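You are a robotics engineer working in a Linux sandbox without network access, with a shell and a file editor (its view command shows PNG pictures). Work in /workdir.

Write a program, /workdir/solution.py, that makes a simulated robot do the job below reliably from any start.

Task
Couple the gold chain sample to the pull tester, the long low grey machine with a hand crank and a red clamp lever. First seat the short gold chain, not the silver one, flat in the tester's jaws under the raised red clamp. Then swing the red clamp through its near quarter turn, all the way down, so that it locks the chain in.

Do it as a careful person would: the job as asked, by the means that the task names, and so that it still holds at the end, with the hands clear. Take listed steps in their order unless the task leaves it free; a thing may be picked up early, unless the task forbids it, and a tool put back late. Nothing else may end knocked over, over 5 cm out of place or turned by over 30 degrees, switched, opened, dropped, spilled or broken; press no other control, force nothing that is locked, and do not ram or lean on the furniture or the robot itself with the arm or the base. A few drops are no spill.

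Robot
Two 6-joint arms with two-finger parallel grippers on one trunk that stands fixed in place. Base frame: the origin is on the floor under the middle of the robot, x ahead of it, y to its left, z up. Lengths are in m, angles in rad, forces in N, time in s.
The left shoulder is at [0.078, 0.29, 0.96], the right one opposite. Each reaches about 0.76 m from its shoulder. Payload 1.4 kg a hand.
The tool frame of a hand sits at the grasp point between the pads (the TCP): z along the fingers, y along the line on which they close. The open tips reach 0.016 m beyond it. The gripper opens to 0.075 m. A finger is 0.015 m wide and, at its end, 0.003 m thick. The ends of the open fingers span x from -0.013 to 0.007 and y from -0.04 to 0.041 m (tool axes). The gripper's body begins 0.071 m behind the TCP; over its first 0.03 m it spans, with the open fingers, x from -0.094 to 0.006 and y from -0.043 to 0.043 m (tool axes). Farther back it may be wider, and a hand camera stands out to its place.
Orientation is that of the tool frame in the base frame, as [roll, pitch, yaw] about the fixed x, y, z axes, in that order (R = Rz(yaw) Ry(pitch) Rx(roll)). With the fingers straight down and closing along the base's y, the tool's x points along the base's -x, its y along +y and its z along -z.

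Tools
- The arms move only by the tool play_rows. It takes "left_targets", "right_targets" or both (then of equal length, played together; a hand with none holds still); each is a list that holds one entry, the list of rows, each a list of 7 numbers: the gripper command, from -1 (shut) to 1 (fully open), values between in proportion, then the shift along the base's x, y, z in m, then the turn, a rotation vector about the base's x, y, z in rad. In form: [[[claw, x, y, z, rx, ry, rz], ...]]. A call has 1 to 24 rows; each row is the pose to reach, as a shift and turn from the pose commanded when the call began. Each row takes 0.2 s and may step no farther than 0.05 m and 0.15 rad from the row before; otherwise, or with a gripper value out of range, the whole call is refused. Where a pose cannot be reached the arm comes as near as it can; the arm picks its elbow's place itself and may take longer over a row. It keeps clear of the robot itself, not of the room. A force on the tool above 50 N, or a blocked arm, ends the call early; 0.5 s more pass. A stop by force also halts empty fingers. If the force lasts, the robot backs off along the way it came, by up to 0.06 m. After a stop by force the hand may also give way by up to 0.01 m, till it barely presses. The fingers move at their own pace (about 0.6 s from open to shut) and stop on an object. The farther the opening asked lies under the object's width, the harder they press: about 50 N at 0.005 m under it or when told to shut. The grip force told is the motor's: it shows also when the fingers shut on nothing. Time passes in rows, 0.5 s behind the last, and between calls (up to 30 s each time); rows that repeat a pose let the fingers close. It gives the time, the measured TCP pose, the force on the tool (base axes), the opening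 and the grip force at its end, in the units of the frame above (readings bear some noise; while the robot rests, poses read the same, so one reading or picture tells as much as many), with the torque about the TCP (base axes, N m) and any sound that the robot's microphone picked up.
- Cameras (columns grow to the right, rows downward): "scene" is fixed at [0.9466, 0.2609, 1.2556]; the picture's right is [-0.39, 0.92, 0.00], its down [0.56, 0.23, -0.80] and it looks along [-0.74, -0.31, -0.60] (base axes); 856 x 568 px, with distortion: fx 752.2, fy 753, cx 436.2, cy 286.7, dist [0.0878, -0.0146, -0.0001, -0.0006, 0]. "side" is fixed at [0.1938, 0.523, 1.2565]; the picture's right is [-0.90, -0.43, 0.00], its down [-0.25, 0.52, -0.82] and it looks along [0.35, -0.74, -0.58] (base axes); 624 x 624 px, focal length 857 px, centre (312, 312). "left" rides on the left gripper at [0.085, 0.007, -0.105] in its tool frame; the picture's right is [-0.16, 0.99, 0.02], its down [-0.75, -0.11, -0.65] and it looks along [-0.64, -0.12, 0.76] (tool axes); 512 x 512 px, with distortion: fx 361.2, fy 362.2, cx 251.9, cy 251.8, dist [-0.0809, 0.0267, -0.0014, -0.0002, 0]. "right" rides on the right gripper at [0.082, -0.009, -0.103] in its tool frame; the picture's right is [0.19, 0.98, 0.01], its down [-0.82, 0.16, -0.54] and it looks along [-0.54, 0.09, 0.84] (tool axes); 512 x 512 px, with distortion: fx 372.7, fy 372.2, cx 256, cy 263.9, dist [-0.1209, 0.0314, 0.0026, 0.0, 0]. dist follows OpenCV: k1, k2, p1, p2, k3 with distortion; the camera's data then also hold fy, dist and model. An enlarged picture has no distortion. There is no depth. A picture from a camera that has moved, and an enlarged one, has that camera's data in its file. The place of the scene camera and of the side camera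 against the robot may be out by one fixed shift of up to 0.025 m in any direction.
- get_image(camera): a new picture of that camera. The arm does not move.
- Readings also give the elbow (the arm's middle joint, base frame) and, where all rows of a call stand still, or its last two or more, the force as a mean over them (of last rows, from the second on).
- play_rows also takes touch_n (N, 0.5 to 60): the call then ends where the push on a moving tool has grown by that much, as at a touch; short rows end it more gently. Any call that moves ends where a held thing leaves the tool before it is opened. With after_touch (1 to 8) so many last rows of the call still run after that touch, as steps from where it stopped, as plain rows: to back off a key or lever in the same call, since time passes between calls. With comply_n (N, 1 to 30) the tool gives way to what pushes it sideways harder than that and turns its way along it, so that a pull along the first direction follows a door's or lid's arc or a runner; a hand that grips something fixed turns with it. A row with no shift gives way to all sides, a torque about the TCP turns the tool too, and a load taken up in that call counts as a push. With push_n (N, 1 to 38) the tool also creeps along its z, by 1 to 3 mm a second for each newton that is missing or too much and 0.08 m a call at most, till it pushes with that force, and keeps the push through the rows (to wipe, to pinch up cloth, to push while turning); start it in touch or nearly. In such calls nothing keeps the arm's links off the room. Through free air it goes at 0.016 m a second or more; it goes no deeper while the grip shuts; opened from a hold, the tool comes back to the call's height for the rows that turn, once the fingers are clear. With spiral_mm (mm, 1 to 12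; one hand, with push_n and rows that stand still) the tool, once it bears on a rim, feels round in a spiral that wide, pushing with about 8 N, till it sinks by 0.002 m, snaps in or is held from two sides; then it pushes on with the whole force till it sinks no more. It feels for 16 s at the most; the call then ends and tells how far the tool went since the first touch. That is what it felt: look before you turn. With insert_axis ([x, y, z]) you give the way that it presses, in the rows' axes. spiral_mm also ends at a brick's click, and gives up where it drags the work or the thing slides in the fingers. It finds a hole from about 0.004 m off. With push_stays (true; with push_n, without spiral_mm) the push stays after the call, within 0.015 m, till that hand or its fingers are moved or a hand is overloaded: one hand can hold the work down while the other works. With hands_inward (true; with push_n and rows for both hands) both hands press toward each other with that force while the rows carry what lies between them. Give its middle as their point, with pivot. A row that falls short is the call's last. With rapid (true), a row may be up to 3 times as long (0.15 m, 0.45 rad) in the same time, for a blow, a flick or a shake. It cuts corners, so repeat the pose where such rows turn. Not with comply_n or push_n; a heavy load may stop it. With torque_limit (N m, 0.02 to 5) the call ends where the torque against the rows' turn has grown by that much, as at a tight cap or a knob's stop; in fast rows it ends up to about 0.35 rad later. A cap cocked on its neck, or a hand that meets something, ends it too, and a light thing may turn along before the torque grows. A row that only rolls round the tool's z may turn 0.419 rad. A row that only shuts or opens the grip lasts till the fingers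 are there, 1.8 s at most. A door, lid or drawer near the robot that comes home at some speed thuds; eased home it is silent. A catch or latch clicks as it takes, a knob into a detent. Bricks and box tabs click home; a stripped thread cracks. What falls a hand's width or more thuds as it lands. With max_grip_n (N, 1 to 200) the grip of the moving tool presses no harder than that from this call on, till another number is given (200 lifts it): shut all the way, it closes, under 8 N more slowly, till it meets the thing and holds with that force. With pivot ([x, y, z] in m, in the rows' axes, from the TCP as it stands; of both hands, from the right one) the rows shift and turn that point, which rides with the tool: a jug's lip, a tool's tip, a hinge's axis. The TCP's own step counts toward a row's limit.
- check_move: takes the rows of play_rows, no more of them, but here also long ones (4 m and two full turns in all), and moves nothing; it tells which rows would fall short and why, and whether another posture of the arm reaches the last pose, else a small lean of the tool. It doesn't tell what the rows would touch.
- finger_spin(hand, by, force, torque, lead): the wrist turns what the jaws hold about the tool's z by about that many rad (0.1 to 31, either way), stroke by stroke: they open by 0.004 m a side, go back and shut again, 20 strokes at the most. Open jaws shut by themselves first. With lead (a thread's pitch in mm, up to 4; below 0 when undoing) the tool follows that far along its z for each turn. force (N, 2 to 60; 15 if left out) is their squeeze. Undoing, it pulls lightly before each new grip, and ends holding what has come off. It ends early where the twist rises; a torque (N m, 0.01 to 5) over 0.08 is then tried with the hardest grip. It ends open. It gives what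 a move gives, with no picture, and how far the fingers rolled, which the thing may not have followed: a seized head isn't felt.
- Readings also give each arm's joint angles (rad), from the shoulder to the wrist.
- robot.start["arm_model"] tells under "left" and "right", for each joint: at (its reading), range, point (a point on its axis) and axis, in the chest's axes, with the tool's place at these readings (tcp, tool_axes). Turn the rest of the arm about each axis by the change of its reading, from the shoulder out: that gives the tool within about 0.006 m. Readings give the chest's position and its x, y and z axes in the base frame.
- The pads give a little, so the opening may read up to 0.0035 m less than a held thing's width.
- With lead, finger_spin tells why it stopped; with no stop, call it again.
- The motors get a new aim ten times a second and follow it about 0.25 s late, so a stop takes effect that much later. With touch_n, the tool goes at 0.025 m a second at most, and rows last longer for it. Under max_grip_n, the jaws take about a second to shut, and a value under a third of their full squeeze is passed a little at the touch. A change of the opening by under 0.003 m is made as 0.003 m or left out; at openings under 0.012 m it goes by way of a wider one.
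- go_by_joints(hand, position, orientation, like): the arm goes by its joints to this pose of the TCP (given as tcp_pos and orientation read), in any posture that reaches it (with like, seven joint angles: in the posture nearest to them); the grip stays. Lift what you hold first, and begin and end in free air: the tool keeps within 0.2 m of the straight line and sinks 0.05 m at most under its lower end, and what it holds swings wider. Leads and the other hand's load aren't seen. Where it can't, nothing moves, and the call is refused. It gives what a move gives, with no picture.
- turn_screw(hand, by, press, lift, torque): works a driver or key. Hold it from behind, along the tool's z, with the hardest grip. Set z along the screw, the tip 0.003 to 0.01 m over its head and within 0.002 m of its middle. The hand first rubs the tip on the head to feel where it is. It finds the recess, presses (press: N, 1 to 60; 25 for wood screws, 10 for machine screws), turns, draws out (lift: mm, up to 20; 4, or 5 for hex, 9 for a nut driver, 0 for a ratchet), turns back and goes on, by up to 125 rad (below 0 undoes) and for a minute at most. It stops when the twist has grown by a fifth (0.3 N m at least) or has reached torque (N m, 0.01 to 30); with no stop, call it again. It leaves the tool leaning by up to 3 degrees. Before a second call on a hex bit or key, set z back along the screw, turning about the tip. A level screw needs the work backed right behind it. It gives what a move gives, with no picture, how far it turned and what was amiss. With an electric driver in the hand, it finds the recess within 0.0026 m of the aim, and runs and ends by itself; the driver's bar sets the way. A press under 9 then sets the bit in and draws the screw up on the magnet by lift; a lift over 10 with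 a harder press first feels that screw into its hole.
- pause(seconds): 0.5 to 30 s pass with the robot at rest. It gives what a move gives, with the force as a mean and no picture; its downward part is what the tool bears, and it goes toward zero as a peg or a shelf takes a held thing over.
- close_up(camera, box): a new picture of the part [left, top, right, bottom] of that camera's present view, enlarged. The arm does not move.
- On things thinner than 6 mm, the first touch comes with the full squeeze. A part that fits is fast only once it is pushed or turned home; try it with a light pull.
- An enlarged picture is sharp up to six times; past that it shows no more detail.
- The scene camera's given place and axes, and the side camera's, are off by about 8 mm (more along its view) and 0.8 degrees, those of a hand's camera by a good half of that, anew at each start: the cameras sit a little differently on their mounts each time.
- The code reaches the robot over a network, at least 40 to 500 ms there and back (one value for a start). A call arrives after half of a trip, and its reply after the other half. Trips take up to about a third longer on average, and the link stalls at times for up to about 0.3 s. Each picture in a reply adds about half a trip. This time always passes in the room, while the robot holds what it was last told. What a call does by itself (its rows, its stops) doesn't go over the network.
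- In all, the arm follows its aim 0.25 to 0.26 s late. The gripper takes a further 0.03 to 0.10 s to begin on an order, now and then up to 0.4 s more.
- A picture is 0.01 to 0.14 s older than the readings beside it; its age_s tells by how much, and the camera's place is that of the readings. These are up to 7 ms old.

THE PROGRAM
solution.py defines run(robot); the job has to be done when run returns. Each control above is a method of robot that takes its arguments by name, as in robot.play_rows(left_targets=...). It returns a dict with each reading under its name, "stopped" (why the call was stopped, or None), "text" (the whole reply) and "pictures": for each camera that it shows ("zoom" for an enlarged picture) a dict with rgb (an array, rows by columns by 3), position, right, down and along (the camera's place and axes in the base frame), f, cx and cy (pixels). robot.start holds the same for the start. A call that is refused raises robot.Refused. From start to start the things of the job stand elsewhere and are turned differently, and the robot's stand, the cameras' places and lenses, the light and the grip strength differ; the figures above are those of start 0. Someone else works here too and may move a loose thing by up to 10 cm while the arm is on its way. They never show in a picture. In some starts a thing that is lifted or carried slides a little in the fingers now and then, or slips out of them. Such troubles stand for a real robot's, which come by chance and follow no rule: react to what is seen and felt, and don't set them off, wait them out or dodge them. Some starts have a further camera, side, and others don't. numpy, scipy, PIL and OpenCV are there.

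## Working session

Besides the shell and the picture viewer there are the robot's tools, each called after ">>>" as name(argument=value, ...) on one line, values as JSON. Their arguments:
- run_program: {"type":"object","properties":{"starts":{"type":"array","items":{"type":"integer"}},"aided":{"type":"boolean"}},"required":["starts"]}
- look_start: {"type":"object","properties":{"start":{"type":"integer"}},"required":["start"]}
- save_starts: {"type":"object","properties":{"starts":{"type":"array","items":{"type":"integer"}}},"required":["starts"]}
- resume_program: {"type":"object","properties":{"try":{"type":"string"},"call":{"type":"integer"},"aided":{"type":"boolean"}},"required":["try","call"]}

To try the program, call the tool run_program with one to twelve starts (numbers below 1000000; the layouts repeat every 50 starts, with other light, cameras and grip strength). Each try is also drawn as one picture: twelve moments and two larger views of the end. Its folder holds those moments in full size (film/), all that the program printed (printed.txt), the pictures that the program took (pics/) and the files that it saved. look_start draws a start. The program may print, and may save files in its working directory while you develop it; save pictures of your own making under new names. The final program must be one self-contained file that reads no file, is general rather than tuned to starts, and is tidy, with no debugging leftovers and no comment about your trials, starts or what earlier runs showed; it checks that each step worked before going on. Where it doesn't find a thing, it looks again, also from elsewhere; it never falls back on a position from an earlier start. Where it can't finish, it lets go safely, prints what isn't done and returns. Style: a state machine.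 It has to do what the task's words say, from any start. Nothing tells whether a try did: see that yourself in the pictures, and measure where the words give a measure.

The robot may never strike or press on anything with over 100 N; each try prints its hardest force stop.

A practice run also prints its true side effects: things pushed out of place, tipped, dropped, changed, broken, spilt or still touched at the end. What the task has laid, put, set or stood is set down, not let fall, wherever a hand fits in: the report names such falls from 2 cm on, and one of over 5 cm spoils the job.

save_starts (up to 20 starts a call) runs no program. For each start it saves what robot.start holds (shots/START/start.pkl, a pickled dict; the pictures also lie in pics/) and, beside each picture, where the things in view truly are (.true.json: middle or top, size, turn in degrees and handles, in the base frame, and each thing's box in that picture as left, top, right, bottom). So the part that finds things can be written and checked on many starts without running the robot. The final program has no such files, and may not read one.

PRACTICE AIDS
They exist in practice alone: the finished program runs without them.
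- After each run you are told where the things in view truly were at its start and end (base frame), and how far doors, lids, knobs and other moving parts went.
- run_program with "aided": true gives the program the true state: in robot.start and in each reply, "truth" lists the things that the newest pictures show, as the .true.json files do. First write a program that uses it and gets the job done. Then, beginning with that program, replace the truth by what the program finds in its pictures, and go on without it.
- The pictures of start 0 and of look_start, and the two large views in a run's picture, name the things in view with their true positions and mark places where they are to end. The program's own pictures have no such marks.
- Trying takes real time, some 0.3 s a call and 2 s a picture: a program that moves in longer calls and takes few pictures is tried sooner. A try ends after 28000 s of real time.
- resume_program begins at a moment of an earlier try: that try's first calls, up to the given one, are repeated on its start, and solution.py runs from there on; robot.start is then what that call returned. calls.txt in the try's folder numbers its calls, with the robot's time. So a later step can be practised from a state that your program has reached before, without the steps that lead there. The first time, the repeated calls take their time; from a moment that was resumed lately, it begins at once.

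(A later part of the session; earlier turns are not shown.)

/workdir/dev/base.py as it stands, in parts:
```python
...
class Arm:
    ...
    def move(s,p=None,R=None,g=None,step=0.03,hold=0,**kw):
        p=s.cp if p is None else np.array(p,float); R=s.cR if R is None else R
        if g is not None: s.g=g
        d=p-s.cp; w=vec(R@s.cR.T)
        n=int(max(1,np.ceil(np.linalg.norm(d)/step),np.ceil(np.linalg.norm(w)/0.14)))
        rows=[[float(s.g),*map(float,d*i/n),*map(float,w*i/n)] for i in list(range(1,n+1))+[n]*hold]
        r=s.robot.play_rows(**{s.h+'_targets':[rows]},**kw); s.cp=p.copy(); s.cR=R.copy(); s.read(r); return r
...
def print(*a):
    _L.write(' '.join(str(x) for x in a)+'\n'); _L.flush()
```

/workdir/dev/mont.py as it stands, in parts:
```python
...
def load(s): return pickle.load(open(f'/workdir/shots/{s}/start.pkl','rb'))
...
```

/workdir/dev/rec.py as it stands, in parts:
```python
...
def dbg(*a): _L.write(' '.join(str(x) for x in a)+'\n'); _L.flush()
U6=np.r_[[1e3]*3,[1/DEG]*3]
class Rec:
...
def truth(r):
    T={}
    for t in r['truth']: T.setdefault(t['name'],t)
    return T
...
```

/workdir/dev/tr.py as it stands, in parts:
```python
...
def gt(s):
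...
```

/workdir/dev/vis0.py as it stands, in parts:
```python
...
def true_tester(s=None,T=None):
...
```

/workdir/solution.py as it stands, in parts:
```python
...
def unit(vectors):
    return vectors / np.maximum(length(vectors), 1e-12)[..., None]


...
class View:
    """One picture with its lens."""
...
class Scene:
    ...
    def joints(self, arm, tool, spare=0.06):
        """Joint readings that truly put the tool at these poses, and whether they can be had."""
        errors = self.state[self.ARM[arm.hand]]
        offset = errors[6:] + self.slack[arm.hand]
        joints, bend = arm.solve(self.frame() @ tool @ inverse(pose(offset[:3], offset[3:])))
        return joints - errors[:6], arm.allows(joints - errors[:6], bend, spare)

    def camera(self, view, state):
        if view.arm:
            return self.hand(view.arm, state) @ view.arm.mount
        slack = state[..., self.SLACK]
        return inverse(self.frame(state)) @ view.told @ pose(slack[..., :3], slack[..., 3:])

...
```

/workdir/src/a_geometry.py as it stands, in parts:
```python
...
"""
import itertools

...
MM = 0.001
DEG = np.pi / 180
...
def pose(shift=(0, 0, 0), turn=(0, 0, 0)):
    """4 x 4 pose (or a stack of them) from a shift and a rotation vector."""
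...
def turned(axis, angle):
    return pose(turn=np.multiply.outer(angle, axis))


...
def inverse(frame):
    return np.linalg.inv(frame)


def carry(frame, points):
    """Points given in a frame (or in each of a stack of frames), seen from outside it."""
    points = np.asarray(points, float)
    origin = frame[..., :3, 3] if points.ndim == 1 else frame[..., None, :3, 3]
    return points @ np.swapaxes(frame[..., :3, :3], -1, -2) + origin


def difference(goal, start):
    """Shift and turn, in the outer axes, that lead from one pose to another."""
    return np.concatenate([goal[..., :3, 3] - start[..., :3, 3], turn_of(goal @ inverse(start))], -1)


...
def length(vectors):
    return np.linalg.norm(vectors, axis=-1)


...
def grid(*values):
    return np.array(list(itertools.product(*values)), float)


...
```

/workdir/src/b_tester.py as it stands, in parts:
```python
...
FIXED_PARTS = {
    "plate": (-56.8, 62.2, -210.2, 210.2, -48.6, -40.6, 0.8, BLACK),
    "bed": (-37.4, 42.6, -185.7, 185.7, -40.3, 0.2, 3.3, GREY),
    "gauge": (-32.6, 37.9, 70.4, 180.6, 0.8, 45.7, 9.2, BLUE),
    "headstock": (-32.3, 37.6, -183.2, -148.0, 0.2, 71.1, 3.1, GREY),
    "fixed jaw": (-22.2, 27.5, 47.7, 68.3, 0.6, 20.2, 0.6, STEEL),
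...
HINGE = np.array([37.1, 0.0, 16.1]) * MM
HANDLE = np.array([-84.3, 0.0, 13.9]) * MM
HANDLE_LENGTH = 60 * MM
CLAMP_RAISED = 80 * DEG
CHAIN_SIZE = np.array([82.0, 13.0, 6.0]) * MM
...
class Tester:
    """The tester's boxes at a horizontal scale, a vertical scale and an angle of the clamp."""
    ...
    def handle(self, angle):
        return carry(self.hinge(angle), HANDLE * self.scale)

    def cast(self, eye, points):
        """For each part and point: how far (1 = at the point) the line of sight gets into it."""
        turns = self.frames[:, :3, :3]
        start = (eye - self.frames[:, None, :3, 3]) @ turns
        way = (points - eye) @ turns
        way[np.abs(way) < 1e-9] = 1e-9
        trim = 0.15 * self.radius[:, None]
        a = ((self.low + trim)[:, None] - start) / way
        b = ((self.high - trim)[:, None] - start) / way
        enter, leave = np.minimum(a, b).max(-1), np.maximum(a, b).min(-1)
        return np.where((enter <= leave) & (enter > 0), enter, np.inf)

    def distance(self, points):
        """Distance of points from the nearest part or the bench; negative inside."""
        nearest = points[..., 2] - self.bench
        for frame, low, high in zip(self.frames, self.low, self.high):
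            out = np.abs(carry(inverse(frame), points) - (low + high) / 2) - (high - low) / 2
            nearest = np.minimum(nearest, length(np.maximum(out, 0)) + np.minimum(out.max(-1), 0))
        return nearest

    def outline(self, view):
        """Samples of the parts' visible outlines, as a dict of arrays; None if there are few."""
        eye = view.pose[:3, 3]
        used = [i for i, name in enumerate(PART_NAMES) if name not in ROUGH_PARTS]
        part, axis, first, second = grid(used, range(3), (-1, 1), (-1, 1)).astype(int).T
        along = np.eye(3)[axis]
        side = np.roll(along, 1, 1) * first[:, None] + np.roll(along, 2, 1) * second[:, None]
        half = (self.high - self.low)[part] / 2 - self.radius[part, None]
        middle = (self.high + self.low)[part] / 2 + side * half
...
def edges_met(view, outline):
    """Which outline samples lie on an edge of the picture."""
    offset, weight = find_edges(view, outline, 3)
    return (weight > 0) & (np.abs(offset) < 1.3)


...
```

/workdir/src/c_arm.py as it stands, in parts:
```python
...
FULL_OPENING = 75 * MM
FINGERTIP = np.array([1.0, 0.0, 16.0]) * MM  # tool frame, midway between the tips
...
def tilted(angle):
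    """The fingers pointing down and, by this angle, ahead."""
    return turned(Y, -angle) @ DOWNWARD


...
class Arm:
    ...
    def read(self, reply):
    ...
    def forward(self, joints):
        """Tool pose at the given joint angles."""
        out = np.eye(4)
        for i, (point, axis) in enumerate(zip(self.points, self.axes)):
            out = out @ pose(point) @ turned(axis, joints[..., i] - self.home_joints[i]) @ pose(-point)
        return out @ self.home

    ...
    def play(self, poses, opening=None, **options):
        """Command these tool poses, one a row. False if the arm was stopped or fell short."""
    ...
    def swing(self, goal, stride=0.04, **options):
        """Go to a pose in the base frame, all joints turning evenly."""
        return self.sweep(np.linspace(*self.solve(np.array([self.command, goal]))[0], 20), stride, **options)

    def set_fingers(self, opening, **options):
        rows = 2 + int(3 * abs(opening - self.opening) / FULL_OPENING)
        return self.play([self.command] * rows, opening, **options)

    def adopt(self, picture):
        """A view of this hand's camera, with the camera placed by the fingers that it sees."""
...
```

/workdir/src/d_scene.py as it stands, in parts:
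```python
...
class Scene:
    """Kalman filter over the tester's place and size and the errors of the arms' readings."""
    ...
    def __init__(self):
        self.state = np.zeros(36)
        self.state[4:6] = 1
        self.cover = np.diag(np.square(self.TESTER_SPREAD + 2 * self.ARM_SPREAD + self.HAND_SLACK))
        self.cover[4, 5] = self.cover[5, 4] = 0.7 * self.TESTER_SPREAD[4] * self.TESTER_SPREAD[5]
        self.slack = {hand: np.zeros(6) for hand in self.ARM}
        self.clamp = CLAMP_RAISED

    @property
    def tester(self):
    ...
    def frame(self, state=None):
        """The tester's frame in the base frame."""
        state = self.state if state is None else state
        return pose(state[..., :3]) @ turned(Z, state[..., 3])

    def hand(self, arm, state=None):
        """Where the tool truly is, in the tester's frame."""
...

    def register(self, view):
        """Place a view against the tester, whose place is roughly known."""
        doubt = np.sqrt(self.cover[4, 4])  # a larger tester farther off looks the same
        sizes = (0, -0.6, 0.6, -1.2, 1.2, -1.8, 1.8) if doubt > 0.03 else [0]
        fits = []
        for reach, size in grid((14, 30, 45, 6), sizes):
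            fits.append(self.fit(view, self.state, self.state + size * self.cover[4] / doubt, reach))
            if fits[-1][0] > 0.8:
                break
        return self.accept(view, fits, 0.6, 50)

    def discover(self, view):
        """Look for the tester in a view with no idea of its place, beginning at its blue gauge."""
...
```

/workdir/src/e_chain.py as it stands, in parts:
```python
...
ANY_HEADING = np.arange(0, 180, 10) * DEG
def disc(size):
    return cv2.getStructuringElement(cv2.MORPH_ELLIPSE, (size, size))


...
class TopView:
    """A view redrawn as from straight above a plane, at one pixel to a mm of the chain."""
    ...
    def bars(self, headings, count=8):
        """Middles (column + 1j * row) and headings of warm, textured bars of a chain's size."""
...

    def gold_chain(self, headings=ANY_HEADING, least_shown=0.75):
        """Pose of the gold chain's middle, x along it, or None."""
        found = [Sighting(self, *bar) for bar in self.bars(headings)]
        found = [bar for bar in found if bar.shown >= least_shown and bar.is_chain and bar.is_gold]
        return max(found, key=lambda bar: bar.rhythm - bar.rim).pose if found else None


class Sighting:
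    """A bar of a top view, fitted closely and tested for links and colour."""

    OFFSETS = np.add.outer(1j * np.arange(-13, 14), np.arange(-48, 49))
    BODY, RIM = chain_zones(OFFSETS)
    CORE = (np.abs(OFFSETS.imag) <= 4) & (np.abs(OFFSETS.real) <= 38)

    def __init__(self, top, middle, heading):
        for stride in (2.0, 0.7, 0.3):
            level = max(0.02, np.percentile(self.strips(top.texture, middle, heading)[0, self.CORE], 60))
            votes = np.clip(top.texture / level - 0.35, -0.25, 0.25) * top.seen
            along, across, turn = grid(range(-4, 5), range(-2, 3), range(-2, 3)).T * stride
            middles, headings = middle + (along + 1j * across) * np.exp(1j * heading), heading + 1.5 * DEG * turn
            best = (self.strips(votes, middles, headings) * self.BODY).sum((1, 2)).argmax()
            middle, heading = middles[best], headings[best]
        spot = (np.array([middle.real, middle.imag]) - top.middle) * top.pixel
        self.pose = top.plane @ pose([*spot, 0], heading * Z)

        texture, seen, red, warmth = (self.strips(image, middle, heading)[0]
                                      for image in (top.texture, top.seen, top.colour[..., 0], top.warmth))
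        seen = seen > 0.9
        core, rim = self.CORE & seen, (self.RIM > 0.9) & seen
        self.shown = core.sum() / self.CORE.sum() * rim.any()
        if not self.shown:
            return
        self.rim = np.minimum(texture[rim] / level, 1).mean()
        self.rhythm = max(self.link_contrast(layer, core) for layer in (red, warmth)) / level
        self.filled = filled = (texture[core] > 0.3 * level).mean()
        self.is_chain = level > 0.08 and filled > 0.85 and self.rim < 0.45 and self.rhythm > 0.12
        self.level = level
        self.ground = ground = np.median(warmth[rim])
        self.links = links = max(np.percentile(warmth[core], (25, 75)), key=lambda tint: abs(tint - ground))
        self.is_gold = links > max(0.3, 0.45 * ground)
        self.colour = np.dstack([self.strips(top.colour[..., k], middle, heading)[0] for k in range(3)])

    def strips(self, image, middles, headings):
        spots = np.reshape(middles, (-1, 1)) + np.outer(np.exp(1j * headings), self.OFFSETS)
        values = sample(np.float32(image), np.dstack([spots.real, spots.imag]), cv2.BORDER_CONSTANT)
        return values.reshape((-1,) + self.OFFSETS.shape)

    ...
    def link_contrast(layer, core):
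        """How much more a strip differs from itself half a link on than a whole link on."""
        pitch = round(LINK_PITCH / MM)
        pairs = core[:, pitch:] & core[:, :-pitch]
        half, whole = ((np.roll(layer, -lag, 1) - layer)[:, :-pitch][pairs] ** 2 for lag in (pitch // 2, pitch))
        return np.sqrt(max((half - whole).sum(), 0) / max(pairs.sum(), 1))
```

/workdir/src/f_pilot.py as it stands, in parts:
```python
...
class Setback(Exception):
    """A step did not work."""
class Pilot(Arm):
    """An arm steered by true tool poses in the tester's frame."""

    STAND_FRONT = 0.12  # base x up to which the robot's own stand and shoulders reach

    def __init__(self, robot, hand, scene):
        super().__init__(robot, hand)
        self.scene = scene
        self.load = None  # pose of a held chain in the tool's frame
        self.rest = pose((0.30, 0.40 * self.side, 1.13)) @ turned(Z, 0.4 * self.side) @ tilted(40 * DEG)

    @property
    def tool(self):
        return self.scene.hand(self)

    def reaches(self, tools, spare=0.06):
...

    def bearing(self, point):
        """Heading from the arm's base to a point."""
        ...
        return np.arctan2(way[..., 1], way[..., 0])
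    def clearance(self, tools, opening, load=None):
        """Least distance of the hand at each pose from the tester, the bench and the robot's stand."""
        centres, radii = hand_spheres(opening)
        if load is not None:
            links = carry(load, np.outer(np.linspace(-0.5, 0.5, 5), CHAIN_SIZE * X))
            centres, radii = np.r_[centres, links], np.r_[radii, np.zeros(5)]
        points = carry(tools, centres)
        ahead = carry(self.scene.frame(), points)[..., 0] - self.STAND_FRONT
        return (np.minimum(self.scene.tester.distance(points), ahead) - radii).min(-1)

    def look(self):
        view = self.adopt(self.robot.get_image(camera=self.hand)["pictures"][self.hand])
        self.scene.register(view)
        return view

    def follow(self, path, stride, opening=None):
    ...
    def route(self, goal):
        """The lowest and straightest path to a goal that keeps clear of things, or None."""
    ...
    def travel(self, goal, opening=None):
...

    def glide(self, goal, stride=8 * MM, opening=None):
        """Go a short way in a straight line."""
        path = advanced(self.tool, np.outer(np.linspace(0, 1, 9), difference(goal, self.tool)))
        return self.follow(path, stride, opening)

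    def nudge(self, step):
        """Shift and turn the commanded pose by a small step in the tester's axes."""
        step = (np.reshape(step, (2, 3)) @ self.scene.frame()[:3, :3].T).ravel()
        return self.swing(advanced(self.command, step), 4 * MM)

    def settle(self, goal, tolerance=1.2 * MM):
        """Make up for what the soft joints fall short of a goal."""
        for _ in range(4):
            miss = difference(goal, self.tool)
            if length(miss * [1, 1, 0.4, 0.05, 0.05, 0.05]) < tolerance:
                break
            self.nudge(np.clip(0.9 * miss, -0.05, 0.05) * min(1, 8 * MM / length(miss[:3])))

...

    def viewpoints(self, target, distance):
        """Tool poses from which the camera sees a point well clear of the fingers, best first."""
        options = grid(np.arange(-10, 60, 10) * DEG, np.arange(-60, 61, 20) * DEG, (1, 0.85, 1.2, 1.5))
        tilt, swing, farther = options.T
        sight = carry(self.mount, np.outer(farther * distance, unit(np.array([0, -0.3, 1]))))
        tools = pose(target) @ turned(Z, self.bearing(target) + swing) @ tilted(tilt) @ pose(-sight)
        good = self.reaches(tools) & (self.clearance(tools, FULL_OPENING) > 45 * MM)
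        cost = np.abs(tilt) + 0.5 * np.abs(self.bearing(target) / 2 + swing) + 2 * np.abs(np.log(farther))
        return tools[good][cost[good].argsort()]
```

View /workdir/dev/a.png

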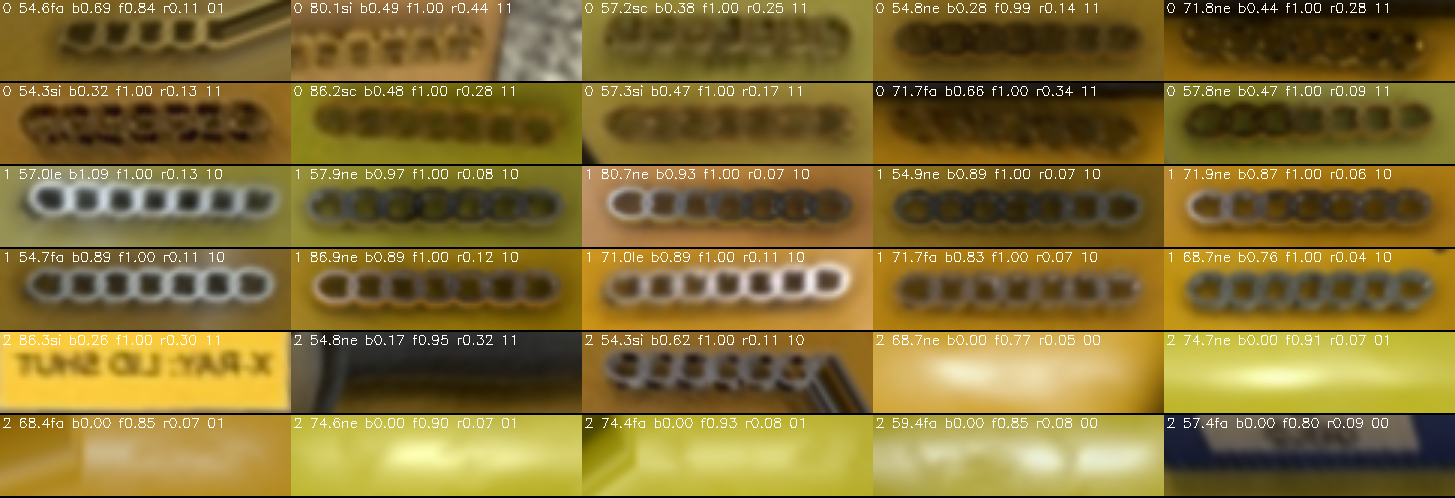

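```bash
cd /workdir && export OMP_NUM_THREADS=1 && python - <<'E'
p='/workdir/src/e_chain.py'; s=open(p).read()
a=s.index('        self.shown = core.sum()'); b=s.index('    def strips(')
s=s[:a]+'''        self.shown = core.sum() / self.CORE.sum() * rim.any()
        if not self.shown:
            return
        clutter = np.minimum(texture[rim] / level, 1).mean()
        rhythm = max(self.link_contrast(layer, core) for layer in (red, warmth)) / level
        filled = (texture[core] > 0.3 * level).mean()
        self.merit = rhythm - clutter
        self.is_chain = level > 0.08 and filled > 0.85 and rhythm > 0.2 and self.merit > 0.03
        ground = np.median(warmth[rim])
        links = max(np.percentile(warmth[core], (25, 75)), key=lambda tint: abs(tint - ground))
        self.is_gold = links > max(0.3, 0.38 * ground)

'''+s[b:]
a=s.index('    def gold_chain('); b=s.index('class Sighting')
s=s[:a]+'''    def gold_chains(self, headings=ANY_HEADING, least_shown=0.75):
        found = [Sighting(self, *bar) for bar in self.bars(headings)]
        return [bar for bar in found if bar.shown >= least_shown and bar.is_chain and bar.is_gold]

    def bare_spots(self, radius):
        """Points of the plane, 2 cm apart, with nothing but plain bench within a radius."""
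        plain = (self.seen > 0) & (self.texture < 0.15)
        hue = self.colour[..., 0] - self.colour[..., 1]
        warm = plain & (self.warmth > 0.3) & (hue > -0.15)
        bare = cv2.morphologyEx(np.uint8(warm), cv2.MORPH_CLOSE, disc(7))
        room = cv2.distanceTransform(np.pad(bare, 1), cv2.DIST_L2, 3)[1:-1, 1:-1] * self.pixel
        return self.points[::20, ::20][room[::20, ::20] > radius]


'''+s[b:]
open(p,'w').write(s)

p='/workdir/src/d_scene.py'; s=open(p).read()
s+='''
    def read_clamp(self, view):
        """Find the clamp's angle in a registered view. False if it does not show."""
        def agreement(angle):
            outline = Tester(*self.state[4:6], angle).outline(view)
            if outline is None:
                return 0
            met = edges_met(view, outline)[outline["part"] >= len(FIXED_PARTS)]
            return met.sum() / (len(met) + 10)

        angle = max(np.arange(0, 91, 1.5) * DEG, key=agreement)
        if not view.locked or agreement(angle) < 0.45:
            return False
        self.clamp = angle
        return True
'''
open(p,'w').write(s)

p='/workdir/src/f_pilot.py'; s=open(p).read()
s=s.replace('''    STAND_FRONT = 0.12  # base x up to which the robot's own stand and shoulders reach
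''','''    STAND = (0.12, 1.05)  # base x and z up to which the robot's own stand and shoulders reach
    REST_HEIGHT = 1.13
''')
s=s.replace("carry(self.scene.frame(), points)[..., 0] - self.STAND_FRONT","(carry(self.scene.frame(), points)[..., ::2] - self.STAND).max(-1)")
s=s.replace("pose((0.30, 0.40 * self.side, 1.13)) @ turned(Z, 0.4 * self.side) @ tilted(40 * DEG)","pose((0.3, 0.4 * self.side, self.REST_HEIGHT), 0.4 * self.side * Z) @ tilted(40 * DEG)")
a=s.index('    def settle('); b=s.index('    def viewpoints(')
s=s[:a]+'''    def correction(self, goal):
        """A cautious step that makes up for what the soft joints fall short of a goal."""
        bounds = np.repeat([6 * MM, 2 * DEG], 3)
        return np.clip(0.85 * difference(goal, self.tool), -bounds, bounds)

    def settle(self, goal):
        for _ in range(4):
            if length(self.correction(goal) * [1, 1, 0.5, 0.05, 0.05, 0.05]) < 1.2 * MM:
                break
            self.nudge(self.correction(goal))

    def touch_down(self, goal):
        """Lower the tool, steering it over a goal, till it sinks no more. Its height over the goal."""
        for _ in range(14):
            step, before = self.correction(goal), self.tool[2, 3] - goal[2, 3]
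            step[2] = -np.clip(0.6 * before, 4 * MM, 15 * MM)
            if not self.nudge(step):
                break
            height = self.tool[2, 3] - goal[2, 3]
            strain = self.pose[2, 3] - self.command[2, 3]
            if before - height < 1.2 * MM and strain > np.clip(height + 6 * MM, 9 * MM, 18 * MM):
                return height
        raise Setback(f"the {self.hand} hand did not come to rest where it was lowered")

    def rise(self):
        """Lift the hand high over where it is; this needs no knowledge of the bench."""
        way = self.command[:3, 3] - self.points[0]
        heading, out = np.arctan2(way[1], way[0]), np.clip(length(way[:2]), 0.28, 0.5)
        above = pose(self.points[0] * (X + Y), heading * Z) @ pose((out, 0, self.REST_HEIGHT))
        return any(self.swing(above @ tilted(25 * DEG + 1.8 * (out - 0.2))) for _ in range(2))

    def park(self):
        if length(self.pose[:3, 3] - self.rest[:3, 3]) < 0.05:
            return
        path = self.route(inverse(self.scene.frame()) @ self.rest) if self.scene.found else None
        if path is None or not self.follow(path, 0.04):
            if not (self.rise() and self.swing(self.rest)):
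                raise Setback(f"the {self.hand} arm cannot get out of the way")

'''+s[b:]
s=s.replace('''        self.scene.register(view)
        return view''','''        self.scene.place(view)
        return view''')
open(p,'w').write(s)

p='/workdir/src/d_scene.py'; s=open(p).read()
s=s.replace('''        self.clamp = CLAMP_RAISED
''','''        self.clamp = CLAMP_RAISED
        self.found = False
''')
s=s.replace('''    def register(self, view):''','''    def place(self, view):
        self.found |= self.register(view) if self.found else self.discover(view)

    def register(self, view):''')
open(p,'w').write(s)
E
cat > src/g_plan.py <<'E'


# ---------------------------------------------------------------------------- planning

PICK_OPENING = 32 * MM
RELEASE_OPENING = 21 * MM
HOVER = 50 * MM
HOLDS = grid(np.arange(-20, 46, 5) * DEG, np.array([0, -14, 14, -28, 28]) * MM)  # pitch, off middle
PICK_ROLLS = np.arange(-20, 21, 5) * DEG
SEAT_ROLLS = np.arange(-55, 56, 5) * DEG

Plan = namedtuple("Plan", "cost arm hold source target")


def hold_of(pitch, off_middle):
    """The tool in the frame of a chain that its fingertips hold by the long edges."""
    return pose(np.multiply.outer(off_middle, X) - Z * CHAIN_SIZE / 2) @ tilted(pitch) @ pose(-FINGERTIP)


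def rolled(chains, roll):
    """Lying chains, tipped onto one long edge."""
    _, half_width, half_height = CHAIN_SIZE / 2
    lift = half_width * np.abs(np.sin(roll)) - half_height * (1 - np.cos(roll))
    return chains @ pose(np.multiply.outer(lift, Z)) @ turned(X, roll)


def seat_of(tester):
    return pose(Z * tester.chain / 2) @ turned(Z, np.pi / 2)


def stances(arm, chains, holds, rolls, opening):
    """For each lying chain and hold: the cost and the frame of the arm's best way to stand over it.

    The frame is the chain's, turned end for end or not, and rolled as far as the hand has to lean.
    """
    flip, roll = grid((0, np.pi), rolls).T
    frames = rolled(chains[:, None] @ turned(Z, flip), roll)
    tools, hovers = ((frames[:, None] @ pose(Z * height) @ holds[:, None]).reshape(-1, 4, 4)
                     for height in (0, HOVER))
    good = arm.reaches(tools) & arm.reaches(hovers, 0.04)
    cost = np.full(len(tools), np.inf)
    if good.any():
        room = arm.clearance(tools[good], opening)
        cramped = np.interp(room / MM, (1, 5, 10), (0.4, 0.1, 0)) + 0.1 * ~arm.reaches(tools[good], 0.13)
        cost[good] = np.where(room > 1 * MM, cramped, np.inf)
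    cost = cost.reshape(len(chains), len(holds), -1) + np.abs(roll)
    return cost.min(2), frames[np.arange(len(chains))[:, None], cost.argmin(2)]


def plan_move(arm, sources, targets, rolls, holds=HOLDS, extra_cost=0):
    """For each lying chain, the arm's best plan to bring it to one of some targets."""
    awkward = np.abs(holds) @ [0.4, 15]
    holds = hold_of(*holds.T)
    pick_cost, picks = stances(arm, sources, holds, PICK_ROLLS if len(sources) == 1 else [0], PICK_OPENING)
    put_cost, puts = stances(arm, targets, holds, rolls, RELEASE_OPENING)
    put_cost = put_cost + np.reshape(extra_cost, (-1, 1))
    costs = 3 * pick_cost + put_cost.min(0) + awkward
    return [Plan(cost[i], arm, holds[i], frames[i], puts[put_cost[:, i].argmin(), i])
            for cost, frames, i in zip(costs, picks, costs.argmin(1))]


def plan_seating(arms, chain):
    seat = seat_of(arms[0].scene.tester)[None]
    return min((plan_move(arm, chain[None], seat, SEAT_ROLLS)[0] for arm in arms), key=lambda plan: plan.cost)


def plan_relay(arms, chain, spots):
    """Bring a chain to the one of some bare spots from where it is best seated."""
    seat = seat_of(arms[0].scene.tester)[None]
    places = (pose(spots)[:, None] @ turned(Z, np.arange(0, 180, 20) * DEG)).reshape(-1, 4, 4)
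    plain_holds = grid(np.arange(0, 26, 5) * DEG, [0])
    onward = np.min([[plan.cost for plan in plan_move(arm, places, seat, SEAT_ROLLS, plain_holds)]
                     for arm in arms], 0)
    best = np.argsort(onward + 0.5 * length(places[:, :3, 3] - chain[:3, 3]))[:150]
    rolls = np.array([-30, -15, 0, 15, 30]) * DEG
    return min((plan_move(arm, chain[None], places[best], rolls, HOLDS, onward[best])[0] for arm in arms),
               key=lambda plan: plan.cost)


def handle_grip(tester, angle, tilts):
    """The tool holding the clamp's handle by its ends; tilts are those with the clamp shut and raised."""
    tilt = np.interp(angle, (0, CLAMP_RAISED), tilts)
    return pose(tester.handle(angle)) @ tilted(tilt) @ pose(-HANDLE_IN_TOOL)


def plan_clamping(arms):
    """The arm and the tilts with which the clamp is best swung."""
    tester, angles = arms[0].scene.tester, np.linspace(0, CLAMP_RAISED, 9)
    options = []
    for arm, tilts in itertools.product(arms, grid(np.arange(25, 66, 5), np.arange(30, 91, 5)) * DEG):
        arc = handle_grip(tester, angles, tilts)
        path = np.r_[arc, arc[[0, -1]] @ pose(-Z * HOVER)]
        if arm.reaches(path).all() and arm.clearance(path, FULL_OPENING).min() > -2 * MM:
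            cost = (np.abs(tilts - 40 * DEG).mean() + np.ptp(tilts) + abs(arm.bearing(np.zeros(3)))
                    + 0.3 * (not arm.reaches(path, 0.15).all()))
            options.append((cost, arm, tilts))
    if not options:
        raise Setback("the clamp is out of reach")
    return min(options, key=lambda option: option[0])[1:]
E
sed -i 's/^import itertools$/import itertools\nfrom collections import namedtuple/' src/a_geometry.py
sed -i 's/^SEAT_ROLLS = .*/&\nHANDLE_IN_TOOL = np.array([-3.0, 0.0, 4.0]) * MM/' src/g_plan.py
cat > dev/t10.py <<'E'
import sys,pickle,time,glob
sys.path.insert(0,'/workdir/dev')
from vis0 import true_tester,pics
from tr import gt
exec(''.join(open(f).read() for f in sorted(glob.glob('/workdir/src/[a-g]_*.py'))))
np.set_printoptions(precision=2,suppress=True,linewidth=200)
class R: pass
def show(p):
    if not np.isfinite(p.cost): return '--'
    return '%s %.2f pitch %d off %d roll %d -> %d'%(p.arm.hand[0],p.cost,round(np.arcsin(p.hold[0,2])/DEG),round(carry(p.hold,FINGERTIP)[0]*1e3),round(np.arcsin(p.source[2,1])/DEG),round(np.arcsin(p.target[2,1])/DEG))
if __name__=='__main__':
  for s in range(40):
    r=R(); r.start=pickle.load(open(f'/workdir/shots/{s}/start.pkl','rb')); t=true_tester(s); T=gt(s)
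    sc=Scene(); sc.state[:6]=t; c=T['chain test length']
    chain=inverse(sc.frame())@pose(c['centre'],[0,0,c['yaw']*DEG]); A=[Pilot(r,h,sc) for h in('left','right')]
    t0=time.time(); p=plan_seating(A,chain); o=show(p)+' %.1fs'%(time.time()-t0)
    if p.cost>1.5:
        t0=time.time(); q=plan_relay(A,chain,grid(np.arange(-.19,-.11,.02),np.arange(-.1,.3,.02),[chain[2,3]])); o+=' | relay '+show(q)+str(q.target[:2,3])+' %.1fs'%(time.time()-t0)
    t0=time.time(); a,tl=plan_clamping(A)
    print(s,o,'| clamp',a.hand[0],tl/DEG,'%.1f'%(time.time()-t0))
E
python dev/t10.py
```

```text
0 l 0.63 pitch 15 off 0 roll 0 -> 25 0.3s | clamp l [50. 50.] 0.5
1 l 0.82 pitch 20 off 0 roll 0 -> 30 0.4s | clamp r [55. 55.] 0.4
2 l 0.70 pitch 20 off 0 roll 0 -> 20 0.4s | clamp r [45. 45.] 0.5
3 r 0.52 pitch 15 off 0 roll 0 -> -20 0.3s | clamp r [45. 45.] 0.6
4 l 0.97 pitch 25 off 0 roll 0 -> 25 0.5s | clamp r [40. 40.] 0.4
5 r 0.76 pitch 15 off 0 roll 0 -> -20 0.3s | clamp r [45. 45.] 0.4
6 r 0.43 pitch 5 off 0 roll 0 -> -20 0.4s | clamp r [40. 40.] 0.5
7 l 1.12 pitch 15 off 0 roll 0 -> 40 0.3s | clamp r [40. 40.] 0.4
8 r 0.39 pitch 0 off 0 roll 0 -> -20 0.5s | clamp r [40. 40.] 0.6
9 r 0.62 pitch 15 off 0 roll 0 -> -25 0.3s | clamp r [60. 60.] 0.3
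10 r 0.41 pitch 0 off 0 roll 0 -> 20 0.5s | clamp r [40. 40.] 0.4
11 r 0.42 pitch 5 off 0 roll 0 -> -20 0.4s | clamp r [40. 40.] 0.6
12 l 0.77 pitch 20 off 0 roll 0 -> 25 0.3s | clamp r [55. 55.] 0.4
13 r 0.48 pitch 0 off 0 roll 0 -> 20 0.4s | clamp r [55. 55.] 0.5
14 l 0.48 pitch 10 off 0 roll 0 -> 20 0.4s | clamp l [40. 40.] 0.6
15 r 0.38 pitch 0 off 0 roll 0 -> 20 0.4s | clamp r [50. 50.] 0.4
16 r 0.42 pitch 5 off 0 roll 0 -> -20 0.4s | clamp r [45. 45.] 0.5
17 r 0.48 pitch 0 off 0 roll 0 -> 20 0.3s | clamp r [55. 55.] 0.3
18 r 3.34 pitch 20 off -28 roll -20 -> 40 0.2s | relay l 0.87 pitch 20 off 0 roll 0 -> 0[-0.19  0.14] 10.2s | clamp r [65. 65.] 0.2
19 r 0.64 pitch 0 off 0 roll -5 -> -20 0.4s | clamp r [40. 40.] 0.5
20 r 0.74 pitch 0 off 0 roll 5 -> 20 0.4s | clamp r [45. 45.] 0.4
21 l 1.24 pitch 15 off 0 roll 10 -> 20 0.3s | clamp r [40. 40.] 0.6
22 l 1.12 pitch 20 off 0 roll 0 -> 35 0.3s | clamp r [40. 40.] 0.4
23 l 0.59 pitch 10 off 0 roll 0 -> 20 0.3s | clamp r [50. 50.] 0.5
24 -- 0.1s | relay l 1.57 pitch 35 off 0 roll 0 -> 0[-0.19  0.  ] 6.9s | clamp r [65. 85.] 0.1
25 l 0.98 pitch 0 off 0 roll 0 -> -40 0.3s | clamp r [55. 55.] 0.3
26 l 2.11 pitch 20 off -28 roll 10 -> 30 0.2s | relay l 1.45 pitch -20 off 28 roll 0 -> 0[-0.19  0.04] 14.9s | clamp r [55. 55.] 0.4
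27 r 0.40 pitch 0 off 0 roll 0 -> -20 0.5s | clamp r [40. 40.] 0.6
28 r 0.38 pitch 0 off 0 roll 0 -> -20 0.4s | clamp r [40. 40.] 0.4
29 r 0.39 pitch 0 off 0 roll 0 -> -20 0.4s | clamp r [40. 40.] 0.4
30 r 0.65 pitch 0 off 0 roll -5 -> 20 0.4s | clamp r [40. 40.] 0.4
31 r 0.51 pitch 15 off 0 roll 0 -> -20 0.3s | clamp r [50. 50.] 0.4
32 l 0.93 pitch 20 off 0 roll 0 -> 30 0.3s | clamp r [50. 50.] 0.4
33 r 0.83 pitch 15 off 0 roll 0 -> -30 0.2s | clamp r [65. 65.] 0.2
34 l 1.37 pitch 15 off 0 roll 0 -> 45 0.3s | clamp r [40. 40.] 0.4
35 r 0.54 pitch -5 off 0 roll 0 -> 20 0.3s | clamp r [55. 55.] 0.4
36 l 0.41 pitch 0 off 0 roll 0 -> 20 0.4s | clamp l [40. 40.] 0.6
37 r 0.42 pitch 0 off 0 roll 0 -> 20 0.4s | clamp r [40. 40.] 0.4
38 r 0.39 pitch 0 off 0 roll 0 -> -20 0.4s | clamp r [40. 40.] 0.4
39 l 0.44 pitch 5 off 0 roll 0 -> 20 0.5s | clamp r [40. 40.] 0.6
```

```bash
cd /workdir && export OMP_NUM_THREADS=1 && python - <<'E'
p='/workdir/src/b_tester.py'; s=open(p).read()
a=s.index('    def distance('); b=s.index('    def outline(')
s=s[:a]+'''    def distance(self, points):
        """Distance of points from the nearest part or the bench; negative inside."""
        nearest = points[..., 2] - self.bench
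        fixed, swung = (np.moveaxis(carry(inverse(self.frames[i]), points), -1, 0).copy() for i in (0, -1))
        for i, (low, high) in enumerate(zip(self.low, self.high)):
            out = [np.maximum(a - along, along - b)
                   for a, b, along in zip(low, high, fixed if i < len(FIXED_PARTS) else swung)]
            outside = np.sqrt(sum(np.maximum(side, 0) ** 2 for side in out))
            nearest = np.minimum(nearest, outside + np.minimum(np.max(out, 0), 0))
        return nearest

'''+s[b:]
open(p,'w').write(s)
E
cat > src/h_job.py <<'E'


# ---------------------------------------------------------------------------- the job

# Where the bench is searched: arm, point in the tester's frame, distance of the camera.
SEARCH = [("left", -0.10, 0.12, 0.40), ("right", -0.10, -0.10, 0.40), ("left", -0.11, 0.38, 0.38),
          ("left", -0.13, 0.18, 0.26), ("left", 0.02, 0.30, 0.36), ("left", -0.17, 0.55, 0.42),
          ("right", -0.13, -0.30, 0.36), ("right", -0.13, 0.00, 0.26), ("right", 0.00, 0.00, 0.24)]
MOST_SETBACKS = 8
MOST_PICKS = 9


class Job:
    """The state machine. Each state does one step, checks it and returns the next state."""

    def __init__(self, robot):
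        self.robot = robot
        self.scene = Scene()
        self.arms = {hand: Pilot(robot, hand, self.scene) for hand in ("left", "right")}
        self.arm = self.arms["left"]  # the arm at work; the other one is parked
        self.chain = None             # pose of the gold chain when last seen
        self.plan = None
        self.seatings = self.picks = self.setbacks = 0
        self.seated = self.clamped = False

    def run(self):
        state = self.find_tester
        while state:
            try:
                state = state()
            except (Setback, self.robot.Refused) as trouble:
                print(f"Setback in {state.__name__}: {trouble}.")
                self.setbacks += 1
                state = self.recover if self.setbacks < MOST_SETBACKS else None
        self.finish()

    # ---- states

    def find_tester(self):
        if not self.setbacks:
            pictures = self.robot.start["pictures"]
            for name in sorted(pictures):
                self.scene.place(self.arms[name].adopt(pictures[name]) if name in self.arms else View(pictures[name]))
        for arm in self.arms.values():
            arm.park()
        for hand, tilt, heading in itertools.product(self.arms, (30 * DEG, 45 * DEG), (-0.6, 0)):
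            if not self.scene.found:
                arm = self.use(self.arms[hand])
                arm.swing(pose((0.36, 0.14 * arm.side, arm.REST_HEIGHT), heading * arm.side * Z) @ tilted(tilt))
                arm.look()
        if not self.scene.found:
            raise Setback("the pull tester is not to be seen")
        return self.find_chain

    def find_chain(self):
        last_seen = [] if self.chain is None else [(self.arm.hand, *self.chain[:2, 3], 0.3)]
        for hand, x, y, distance in last_seen + SEARCH:
            view = self.view_of([x, y, self.scene.tester.bench], distance, self.arms[hand])
            glimpse = view and self.spot_chain(view, (x, y), 0.45)
            if glimpse is None:
                continue
            view = self.view_of(glimpse[:3, 3], 0.24)
            self.chain = view and self.spot_chain(view, glimpse[:2, 3], 0.16)
            if self.chain is not None:
                return self.judge_chain
        raise Setback("the gold chain is not to be seen")

    def judge_chain(self):
        """Go on to the clamp if the chain lies in its seat; else plan the chain's next move."""
        self.seated = self.in_seat(self.chain, slack=1 + 0.3 * min(self.seatings // 2, 2))
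        if self.seated:
            return self.grip_handle
        if self.scene.clamp < CLAMP_RAISED - 15 * DEG:
            return self.grip_handle
        if self.picks >= MOST_PICKS:
            return None
        arms = list(self.arms.values())
        self.plan = plan_seating(arms, self.chain)
        if self.plan.cost > 1.8:
            relay = self.relay(arms)
            if relay and relay.cost + 0.5 < self.plan.cost:
                self.plan = relay
        if not np.isfinite(self.plan.cost):
            raise Setback("the gold chain lies where the fingers cannot take it")
        return self.reach_chain

    def reach_chain(self):
        """Come down over the chain, looking on the way whether it still lies there."""
        arm, hold = self.use(self.plan.arm), self.plan.hold
        arm.travel(self.plan.source @ pose(Z * HOVER) @ hold, PICK_OPENING)
        for height in (20 * MM, 0):
            expected, chain = self.chain, self.spot_chain(arm.look(), self.chain[:2, 3], 0.15, 0.6)
            if chain is None:
                raise Setback("the gold chain is no longer where it was seen")
            self.chain = chain = facing(chain, expected)
            moved = difference(chain, expected)
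            if length(moved[:3]) > 15 * MM or length(moved[3:]) > 10 * DEG:
                self.picks += 1
                return self.judge_chain
            self.plan = self.plan._replace(source=chain @ inverse(expected) @ self.plan.source)
            if height:
                arm.glide(self.plan.source @ pose(Z * height) @ hold)
        return self.pick_chain

    def pick_chain(self):
        arm, grip = self.arm, self.plan.source @ self.plan.hold
        self.picks += 1
        arm.touch_down(grip)
        arm.set_fingers(0, max_grip_n=CHAIN_GRIP)
        arm.load = inverse(self.plan.hold)
        self.check_grip()
        arm.glide(self.plan.source @ pose(Z * 40 * MM) @ self.plan.hold)
        self.check_grip()
        return self.carry_chain

    def carry_chain(self):
        arm = self.arm
        self.gauge_load()
        hover = self.plan.target @ pose(Z * HOVER) @ inverse(arm.load)
        before_seat = pose([-0.11, 0, 0]) @ self.plan.target @ inverse(arm.load)
        if self.in_seat(self.plan.target) and arm.route(before_seat) is not None:
            arm.travel(before_seat)
            self.check_grip()
        arm.travel(hover)
        self.check_grip()
        return self.lay_chain

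    def lay_chain(self):
        """Set the chain down on its lower edge, so that it tips flat onto its place, and let go."""
        arm, target = self.arm, self.plan.target
        target = pose(target[:3, 2] * (X + Y) * 8 * MM) @ target
        self.gauge_load()
        for _ in range(3):
            arm.glide(target @ pose(Z * 15 * MM) @ inverse(arm.load))
            height = arm.touch_down(target @ inverse(arm.load))
            self.gauge_load()
            if height < 8 * MM and length(difference(arm.tool @ arm.load, target)[:2]) < 2.5 * MM:
                break
        self.seatings += self.in_seat(self.plan.target)
        arm.load = None
        arm.set_fingers(RELEASE_OPENING)
        arm.glide(pose(target[:3, 2] * (HOVER + 10 * MM)) @ arm.tool)
        return self.check_chain

    def check_chain(self):
        chain = self.spot_chain(self.arm.look(), self.chain[:2, 3], 0.1)
        if chain is None:
            raise Setback("the gold chain is not where it was laid")
        self.chain = chain
        return self.judge_chain

    def grip_handle(self):
        arm, self.tilts = plan_clamping(list(self.arms.values()))
        self.use(arm).travel(self.handle_grip() @ pose(-Z * HOVER))
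        arm.set_fingers(FULL_OPENING)
        if not self.scene.read_clamp(arm.look()):
            raise Setback("the clamp is not to be seen")
        for short in (25 * MM, 0):
            arm.glide(self.handle_grip() @ pose(-Z * short))
            arm.settle(self.handle_grip() @ pose(-Z * short))
        arm.set_fingers(0, max_grip_n=HANDLE_GRIP)
        self.check_handle()
        return self.swing_clamp

    def swing_clamp(self):
        """Lead the handle along its arc: down if the chain is seated, else up out of the way."""
        arm, tester, clicks = self.arm, self.scene.tester, self.arm.clicks
        end, way = (0, -1) if self.seated else (CLAMP_RAISED, 1)
        lead = 15 * MM
        for _ in range(60):
            angle = self.scene.clamp
            tangent = unit(tester.handle(angle + way * 10 * DEG) - tester.handle(angle))
            arm.glide(pose(tangent * lead) @ self.handle_grip())
            self.check_handle()
            self.scene.clamp = tester.clamp_angle(carry(arm.tool, HANDLE_IN_TOOL))
            progress, to_go = way * (self.scene.clamp - angle), way * (end - self.scene.clamp)
            if to_go < 8 * DEG and progress < 1 * DEG and (arm.clicks > clicks or lead > 50 * MM):
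                break
            lead = np.clip(lead + np.clip(6 - progress / DEG, -15, 6) * MM, 15 * MM, 85 * MM)
        self.let_go(arm)
        return self.check_clamp

    def check_clamp(self):
        if not self.scene.read_clamp(self.arm.look()):
            raise Setback("the clamp is not to be seen")
        if not self.seated:
            return self.find_chain
        self.clamped = self.scene.clamp < 4 * DEG
        if not self.clamped:
            raise Setback("the clamp is not all the way down")
        return None

    def recover(self):
        self.let_go(self.arm)
        return self.find_chain if self.scene.found else self.find_tester

    def finish(self):
        for action in [lambda: self.let_go(self.arm)] + [arm.park for arm in self.arms.values()]:
            try:
                action()
            except (Setback, self.robot.Refused) as trouble:
                print(f"While clearing the hands: {trouble}.")
        if self.seated and self.clamped:
            print("Done: the gold chain lies in the jaws and the red clamp is down on it.")
        elif self.seated:
            print("Not done: the gold chain lies in the jaws, but the clamp is not seen to be down.")
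        else:
            print("Not done: the gold chain is neither seated in the jaws nor clamped.")

    # ---- steps that the states share

    def use(self, arm):
        if arm is not self.arm:
            self.arm.park()
            self.arm = arm
        return arm

    def view_of(self, point, distance, only=None):
        """A picture of a point by a hand's camera, or None if no hand gets to see it."""
        for arm in [only] if only else sorted(self.arms.values(), key=lambda arm: arm is not self.arm):
            for tool in arm.viewpoints(np.array(point), distance)[:5]:
                if arm.route(tool) is not None:
                    self.use(arm).travel(tool)
                    arm.set_fingers(FULL_OPENING)
                    return arm.look()
        return None

    def spot_chain(self, view, near, reach, least_shown=0.75):
        """Pose of the gold chain if a view shows it near a place, on the bench or on the tester."""
        tester, found = self.scene.tester, []
        for level, middle, extent in ((tester.bench, near, reach), (0, (0, 0), (0.06, 0.07)),
                                      (tester.ledge, (-0.047, 0), (0.025, 0.25))):
            plane = pose([*middle, level + tester.chain[2] / 2])
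            found += [bar for bar in TopView(view, tester, plane, extent).gold_chains(ANY_HEADING, least_shown)
                      if abs(tester.level(bar.pose[:3, 3]) - level) < 3 * MM]
        return max(found, key=lambda bar: bar.merit).pose if found else None

    def relay(self, arms):
        tester = self.scene.tester
        between = carry(inverse(self.scene.frame()), self.scene.state[:3] * (X + Z))[1]
        plane = pose([-0.16, between - 0.03, tester.bench + tester.chain[2] / 2])
        view = self.view_of(plane[:3, 3], 0.36)
        spots = TopView(view, tester, plane, (0.16, 0.24)).bare_spots(55 * MM) if view else []
        return plan_relay(arms, self.chain, spots) if len(spots) else None

    def in_seat(self, chain, slack=1.0):
        off = np.abs(np.r_[chain[:3, 3] - seat_of(self.scene.tester)[:3, 3], chain[0, 0]])
        return bool((off < slack * np.array([6 * MM, 4 * MM, 8 * MM, 6 * DEG])).all())

    def check_grip(self):
        self.chain = self.arm.tool @ self.arm.load
        if not 0.65 < self.arm.opening / self.scene.tester.chain[1] < 1.3:
            raise Setback("the gold chain is not held by its edges")

    def gauge_load(self):
        """See how far the chain lies along the fingers from where it should."""
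        arm = self.arm
        self.check_grip()
        top = TopView(arm.look(), self.scene.tester, arm.tool @ arm.load, (0.08, 0.02))
        for bar in top.gold_chains([0], 0.25)[:1]:
            arm.load = arm.load @ pose(X * (inverse(top.plane) @ bar.pose)[0, 3])

    def handle_grip(self):
        return handle_grip(self.scene.tester, self.scene.clamp, self.tilts)

    def check_handle(self):
        if abs(self.arm.opening - HANDLE_LENGTH * self.scene.tester.scale[0]) > 6 * MM:
            raise Setback("the clamp's handle is not in the fingers")

    def let_go(self, arm):
        """Set down a chain that is still held, or ease off the handle; then open and draw back."""
        if arm.load is not None and arm.opening > 3 * MM:
            back = self.plan.source @ inverse(arm.load)
            if length(difference(back, arm.tool)[:3]) > 20 * MM:
                arm.travel(self.plan.source @ pose(Z * 30 * MM) @ inverse(arm.load))
                arm.touch_down(back)
        if arm.load is not None:
            self.chain, arm.load = arm.tool @ arm.load, None
        if arm.asked_opening < RELEASE_OPENING:
            arm.swing(arm.pose, 8 * MM)
            arm.set_fingers(min(FULL_OPENING, arm.opening + 15 * MM))
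        if self.scene.found and arm.clearance(arm.tool, arm.opening) < 25 * MM:
            arm.glide(arm.tool @ pose(-Z * HOVER))


def run(robot):
    Job(robot).run()
E
python - <<'E'
p='/workdir/src/b_tester.py'; s=open(p).read()
s=s.replace('''    def cast(self''','''    def clamp_angle(self, handle):
        """The clamp's angle with its handle at a point."""
        now, shut = handle - HINGE * self.scale, HANDLE * self.scale
        return np.arctan2(now[2], -now[0]) - np.arctan2(shut[2], -shut[0])

    def level(self, point):
        """Height of the bench, the base plate or the bed, whichever lies under a point."""
        under = ((self.low[:2] < point) & (point < self.high[:2]))[:, :2].all(1)
        return self.high[:2, 2][under].max(initial=self.bench)

    def cast(self''')
open(p,'w').write(s)
p='/workdir/src/g_plan.py'; s=open(p).read()
s=s.replace('''def seat_of(''','''def facing(chain, other):
    """A chain's pose, turned end for end if that brings it nearer to another one."""
    return chain if chain[:3, 0] @ other[:3, 0] > 0 else chain @ turned(Z, np.pi)


def seat_of(''')
s=s.replace("HOVER = 50 * MM\n","CHAIN_GRIP, HANDLE_GRIP = 45, 40  # N\nHOVER = 50 * MM\n")
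open(p,'w').write(s)
p='/workdir/src/c_arm.py'; s=open(p).read()
s=s.replace('''        rows = 2 + int(3 * abs(opening - self.opening) / FULL_OPENING)
        return self.play([self.command] * rows, opening, **options)''','''        if opening != self.asked_opening:
            self.play([self.command] * 3, opening, **options)''')
open(p,'w').write(s)
p='/workdir/src/f_pilot.py'; s=open(p).read()
a=s.index('    def glide('); b=s.index('    def nudge(')
s=s[:a]+'''    def glide(self, goal):
        """Go a short way, slowly."""
        if not self.swing(self.forward(np.clip(self.scene.joints(self, goal)[0], *self.limits)), 8 * MM):
            raise Setback(f"the {self.hand} hand was stopped")

'''+s[b:]
open(p,'w').write(s)
E
cat > dev/trace.py <<'E'
_V=[]
def run(robot):
    robot=Rec(robot); job=Job(robot); aided='truth' in robot.start
    if aided:
        try: t=true_tester(truth(robot.start)); TF=pose(t[:3],[0,0,t[3]])
        except KeyError: aided=False
    def P(c): return 'None' if c is None else '(%.1f %.1f %.1f %.0f)'%(*c[:3,3]*1e3,np.arctan2(c[1,0],c[0,0])/DEG%180)
    def true_now():
        if not aided: return ''
        c=truth(robot.last).get('chain test length')
        return 'TRUE '+P(inverse(TF)@pose(c['centre'],[0,0,c['yaw']*DEG]))+' h%.0f'%((c['foot_top_z'][1]-c['foot_top_z'][0])*1e3) if c else ''
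    def wrap(cls,n,show):
        f=getattr(cls,n)
        def g(self,*a,**k):
            try: r=f(self,*a,**k)
            except Exception as e:
                if cls is Job and show is state: dbg('XX',n,repr(e),state(self,a,None))
                raise
            m=show(self,a,r)
            if m is not None: dbg(('' if show is state else '   ')+n,m)
            return r
        g.__name__=n; setattr(cls,n,g)
    def state(j,a,r):
        A=j.arm; return 't%.0f c%d %s tip%s op%.1f chain%s %s'%(robot.last['time'],len(robot.log),A.hand[0],carry(A.tool,FINGERTIP)*1e3,A.opening*1e3,P(j.chain if A.load is None else A.tool@A.load),true_now())
    for n in STATES: wrap(Job,n,state)
    def spot(j,a,r):
        d=dict(a[0].__dict__); d['arm']=None; _V.append(dict(view=d,args=a[1:],state=j.scene.state.copy(),clamp=j.scene.clamp,result=r,true=true_now()))
        return 'v%d lock%d %s'%(len(_V)-1,a[0].locked,P(r))
    wrap(Job,'spot_chain',spot)
    def gauge(j,a,r):
        d=dict(j.arm.view.__dict__); d['arm']=None; _V.append(dict(view=d,plane=j.arm.tool@j.arm.load,state=j.scene.state.copy(),clamp=j.scene.clamp,true=true_now()))
        return 'v%d lock%d %s slid %.1f %s %s'%(len(_V)-1,j.arm.view.locked,r,(j.plan.hold@j.arm.load)[0,3]*1e3,P(j.arm.tool@j.arm.load),true_now())
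    wrap(Job,'gauge_load',gauge)
    def plan(j,a,r):
        p=j.plan
        if r and r.__name__=='reach_chain': return 'plan %s %.2f pitch %d off %d roll %d -> %d at %s'%(p.arm.hand[0],p.cost,round(np.arcsin(p.hold[0,2])/DEG),round(carry(p.hold,FINGERTIP)[0]*1e3),round(np.arcsin(p.source[2,1])/DEG),round(np.arcsin(p.target[2,1])/DEG),P(p.target))
    wrap(Job,'judge_chain',plan)
    wrap(Pilot,'touch_down',lambda A,a,r:'%s F%s strain %.1f'%(difference(A.tool,a[0])*U6,A.force,(A.pose[2,3]-A.command[2,3])*1e3))
    wrap(Scene,'read_clamp',lambda s,a,r:'%s lock%d %.1f'%(r,a[0].locked,s.clamp/DEG))
    sw=[]
    wrap(Job,'check_handle',lambda j,a,r:sw.append('%.0f/%.0f%s'%(j.scene.tester.clamp_angle(carry(j.arm.tool,HANDLE_IN_TOOL))/DEG,length(j.arm.force),'*'*j.arm.clicks)))
    wrap(Job,'swing_clamp',lambda j,a,r:' '.join(sw))
    try: job.run()
    except Exception: dbg(traceback.format_exc()); raise
    finally:
        pickle.dump(_V,open('views.pkl','wb'))
        dbg('heard',[(i,l) for i,(n,k,r) in enumerate(robot.log) for l in r.get('text','').split('\n') if l.startswith('heard')])
STATES='find_tester find_chain reach_chain pick_chain carry_chain lay_chain check_chain grip_handle swing_clamp check_clamp recover finish'.split()
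E
cat > dev/mk.sh <<'E'
cd /workdir && cat src/*.py dev/rec.py dev/trace.py $@ > solution.py && python -m py_compile solution.py
E
sh dev/mk.sh
```

```text
(no output)
```

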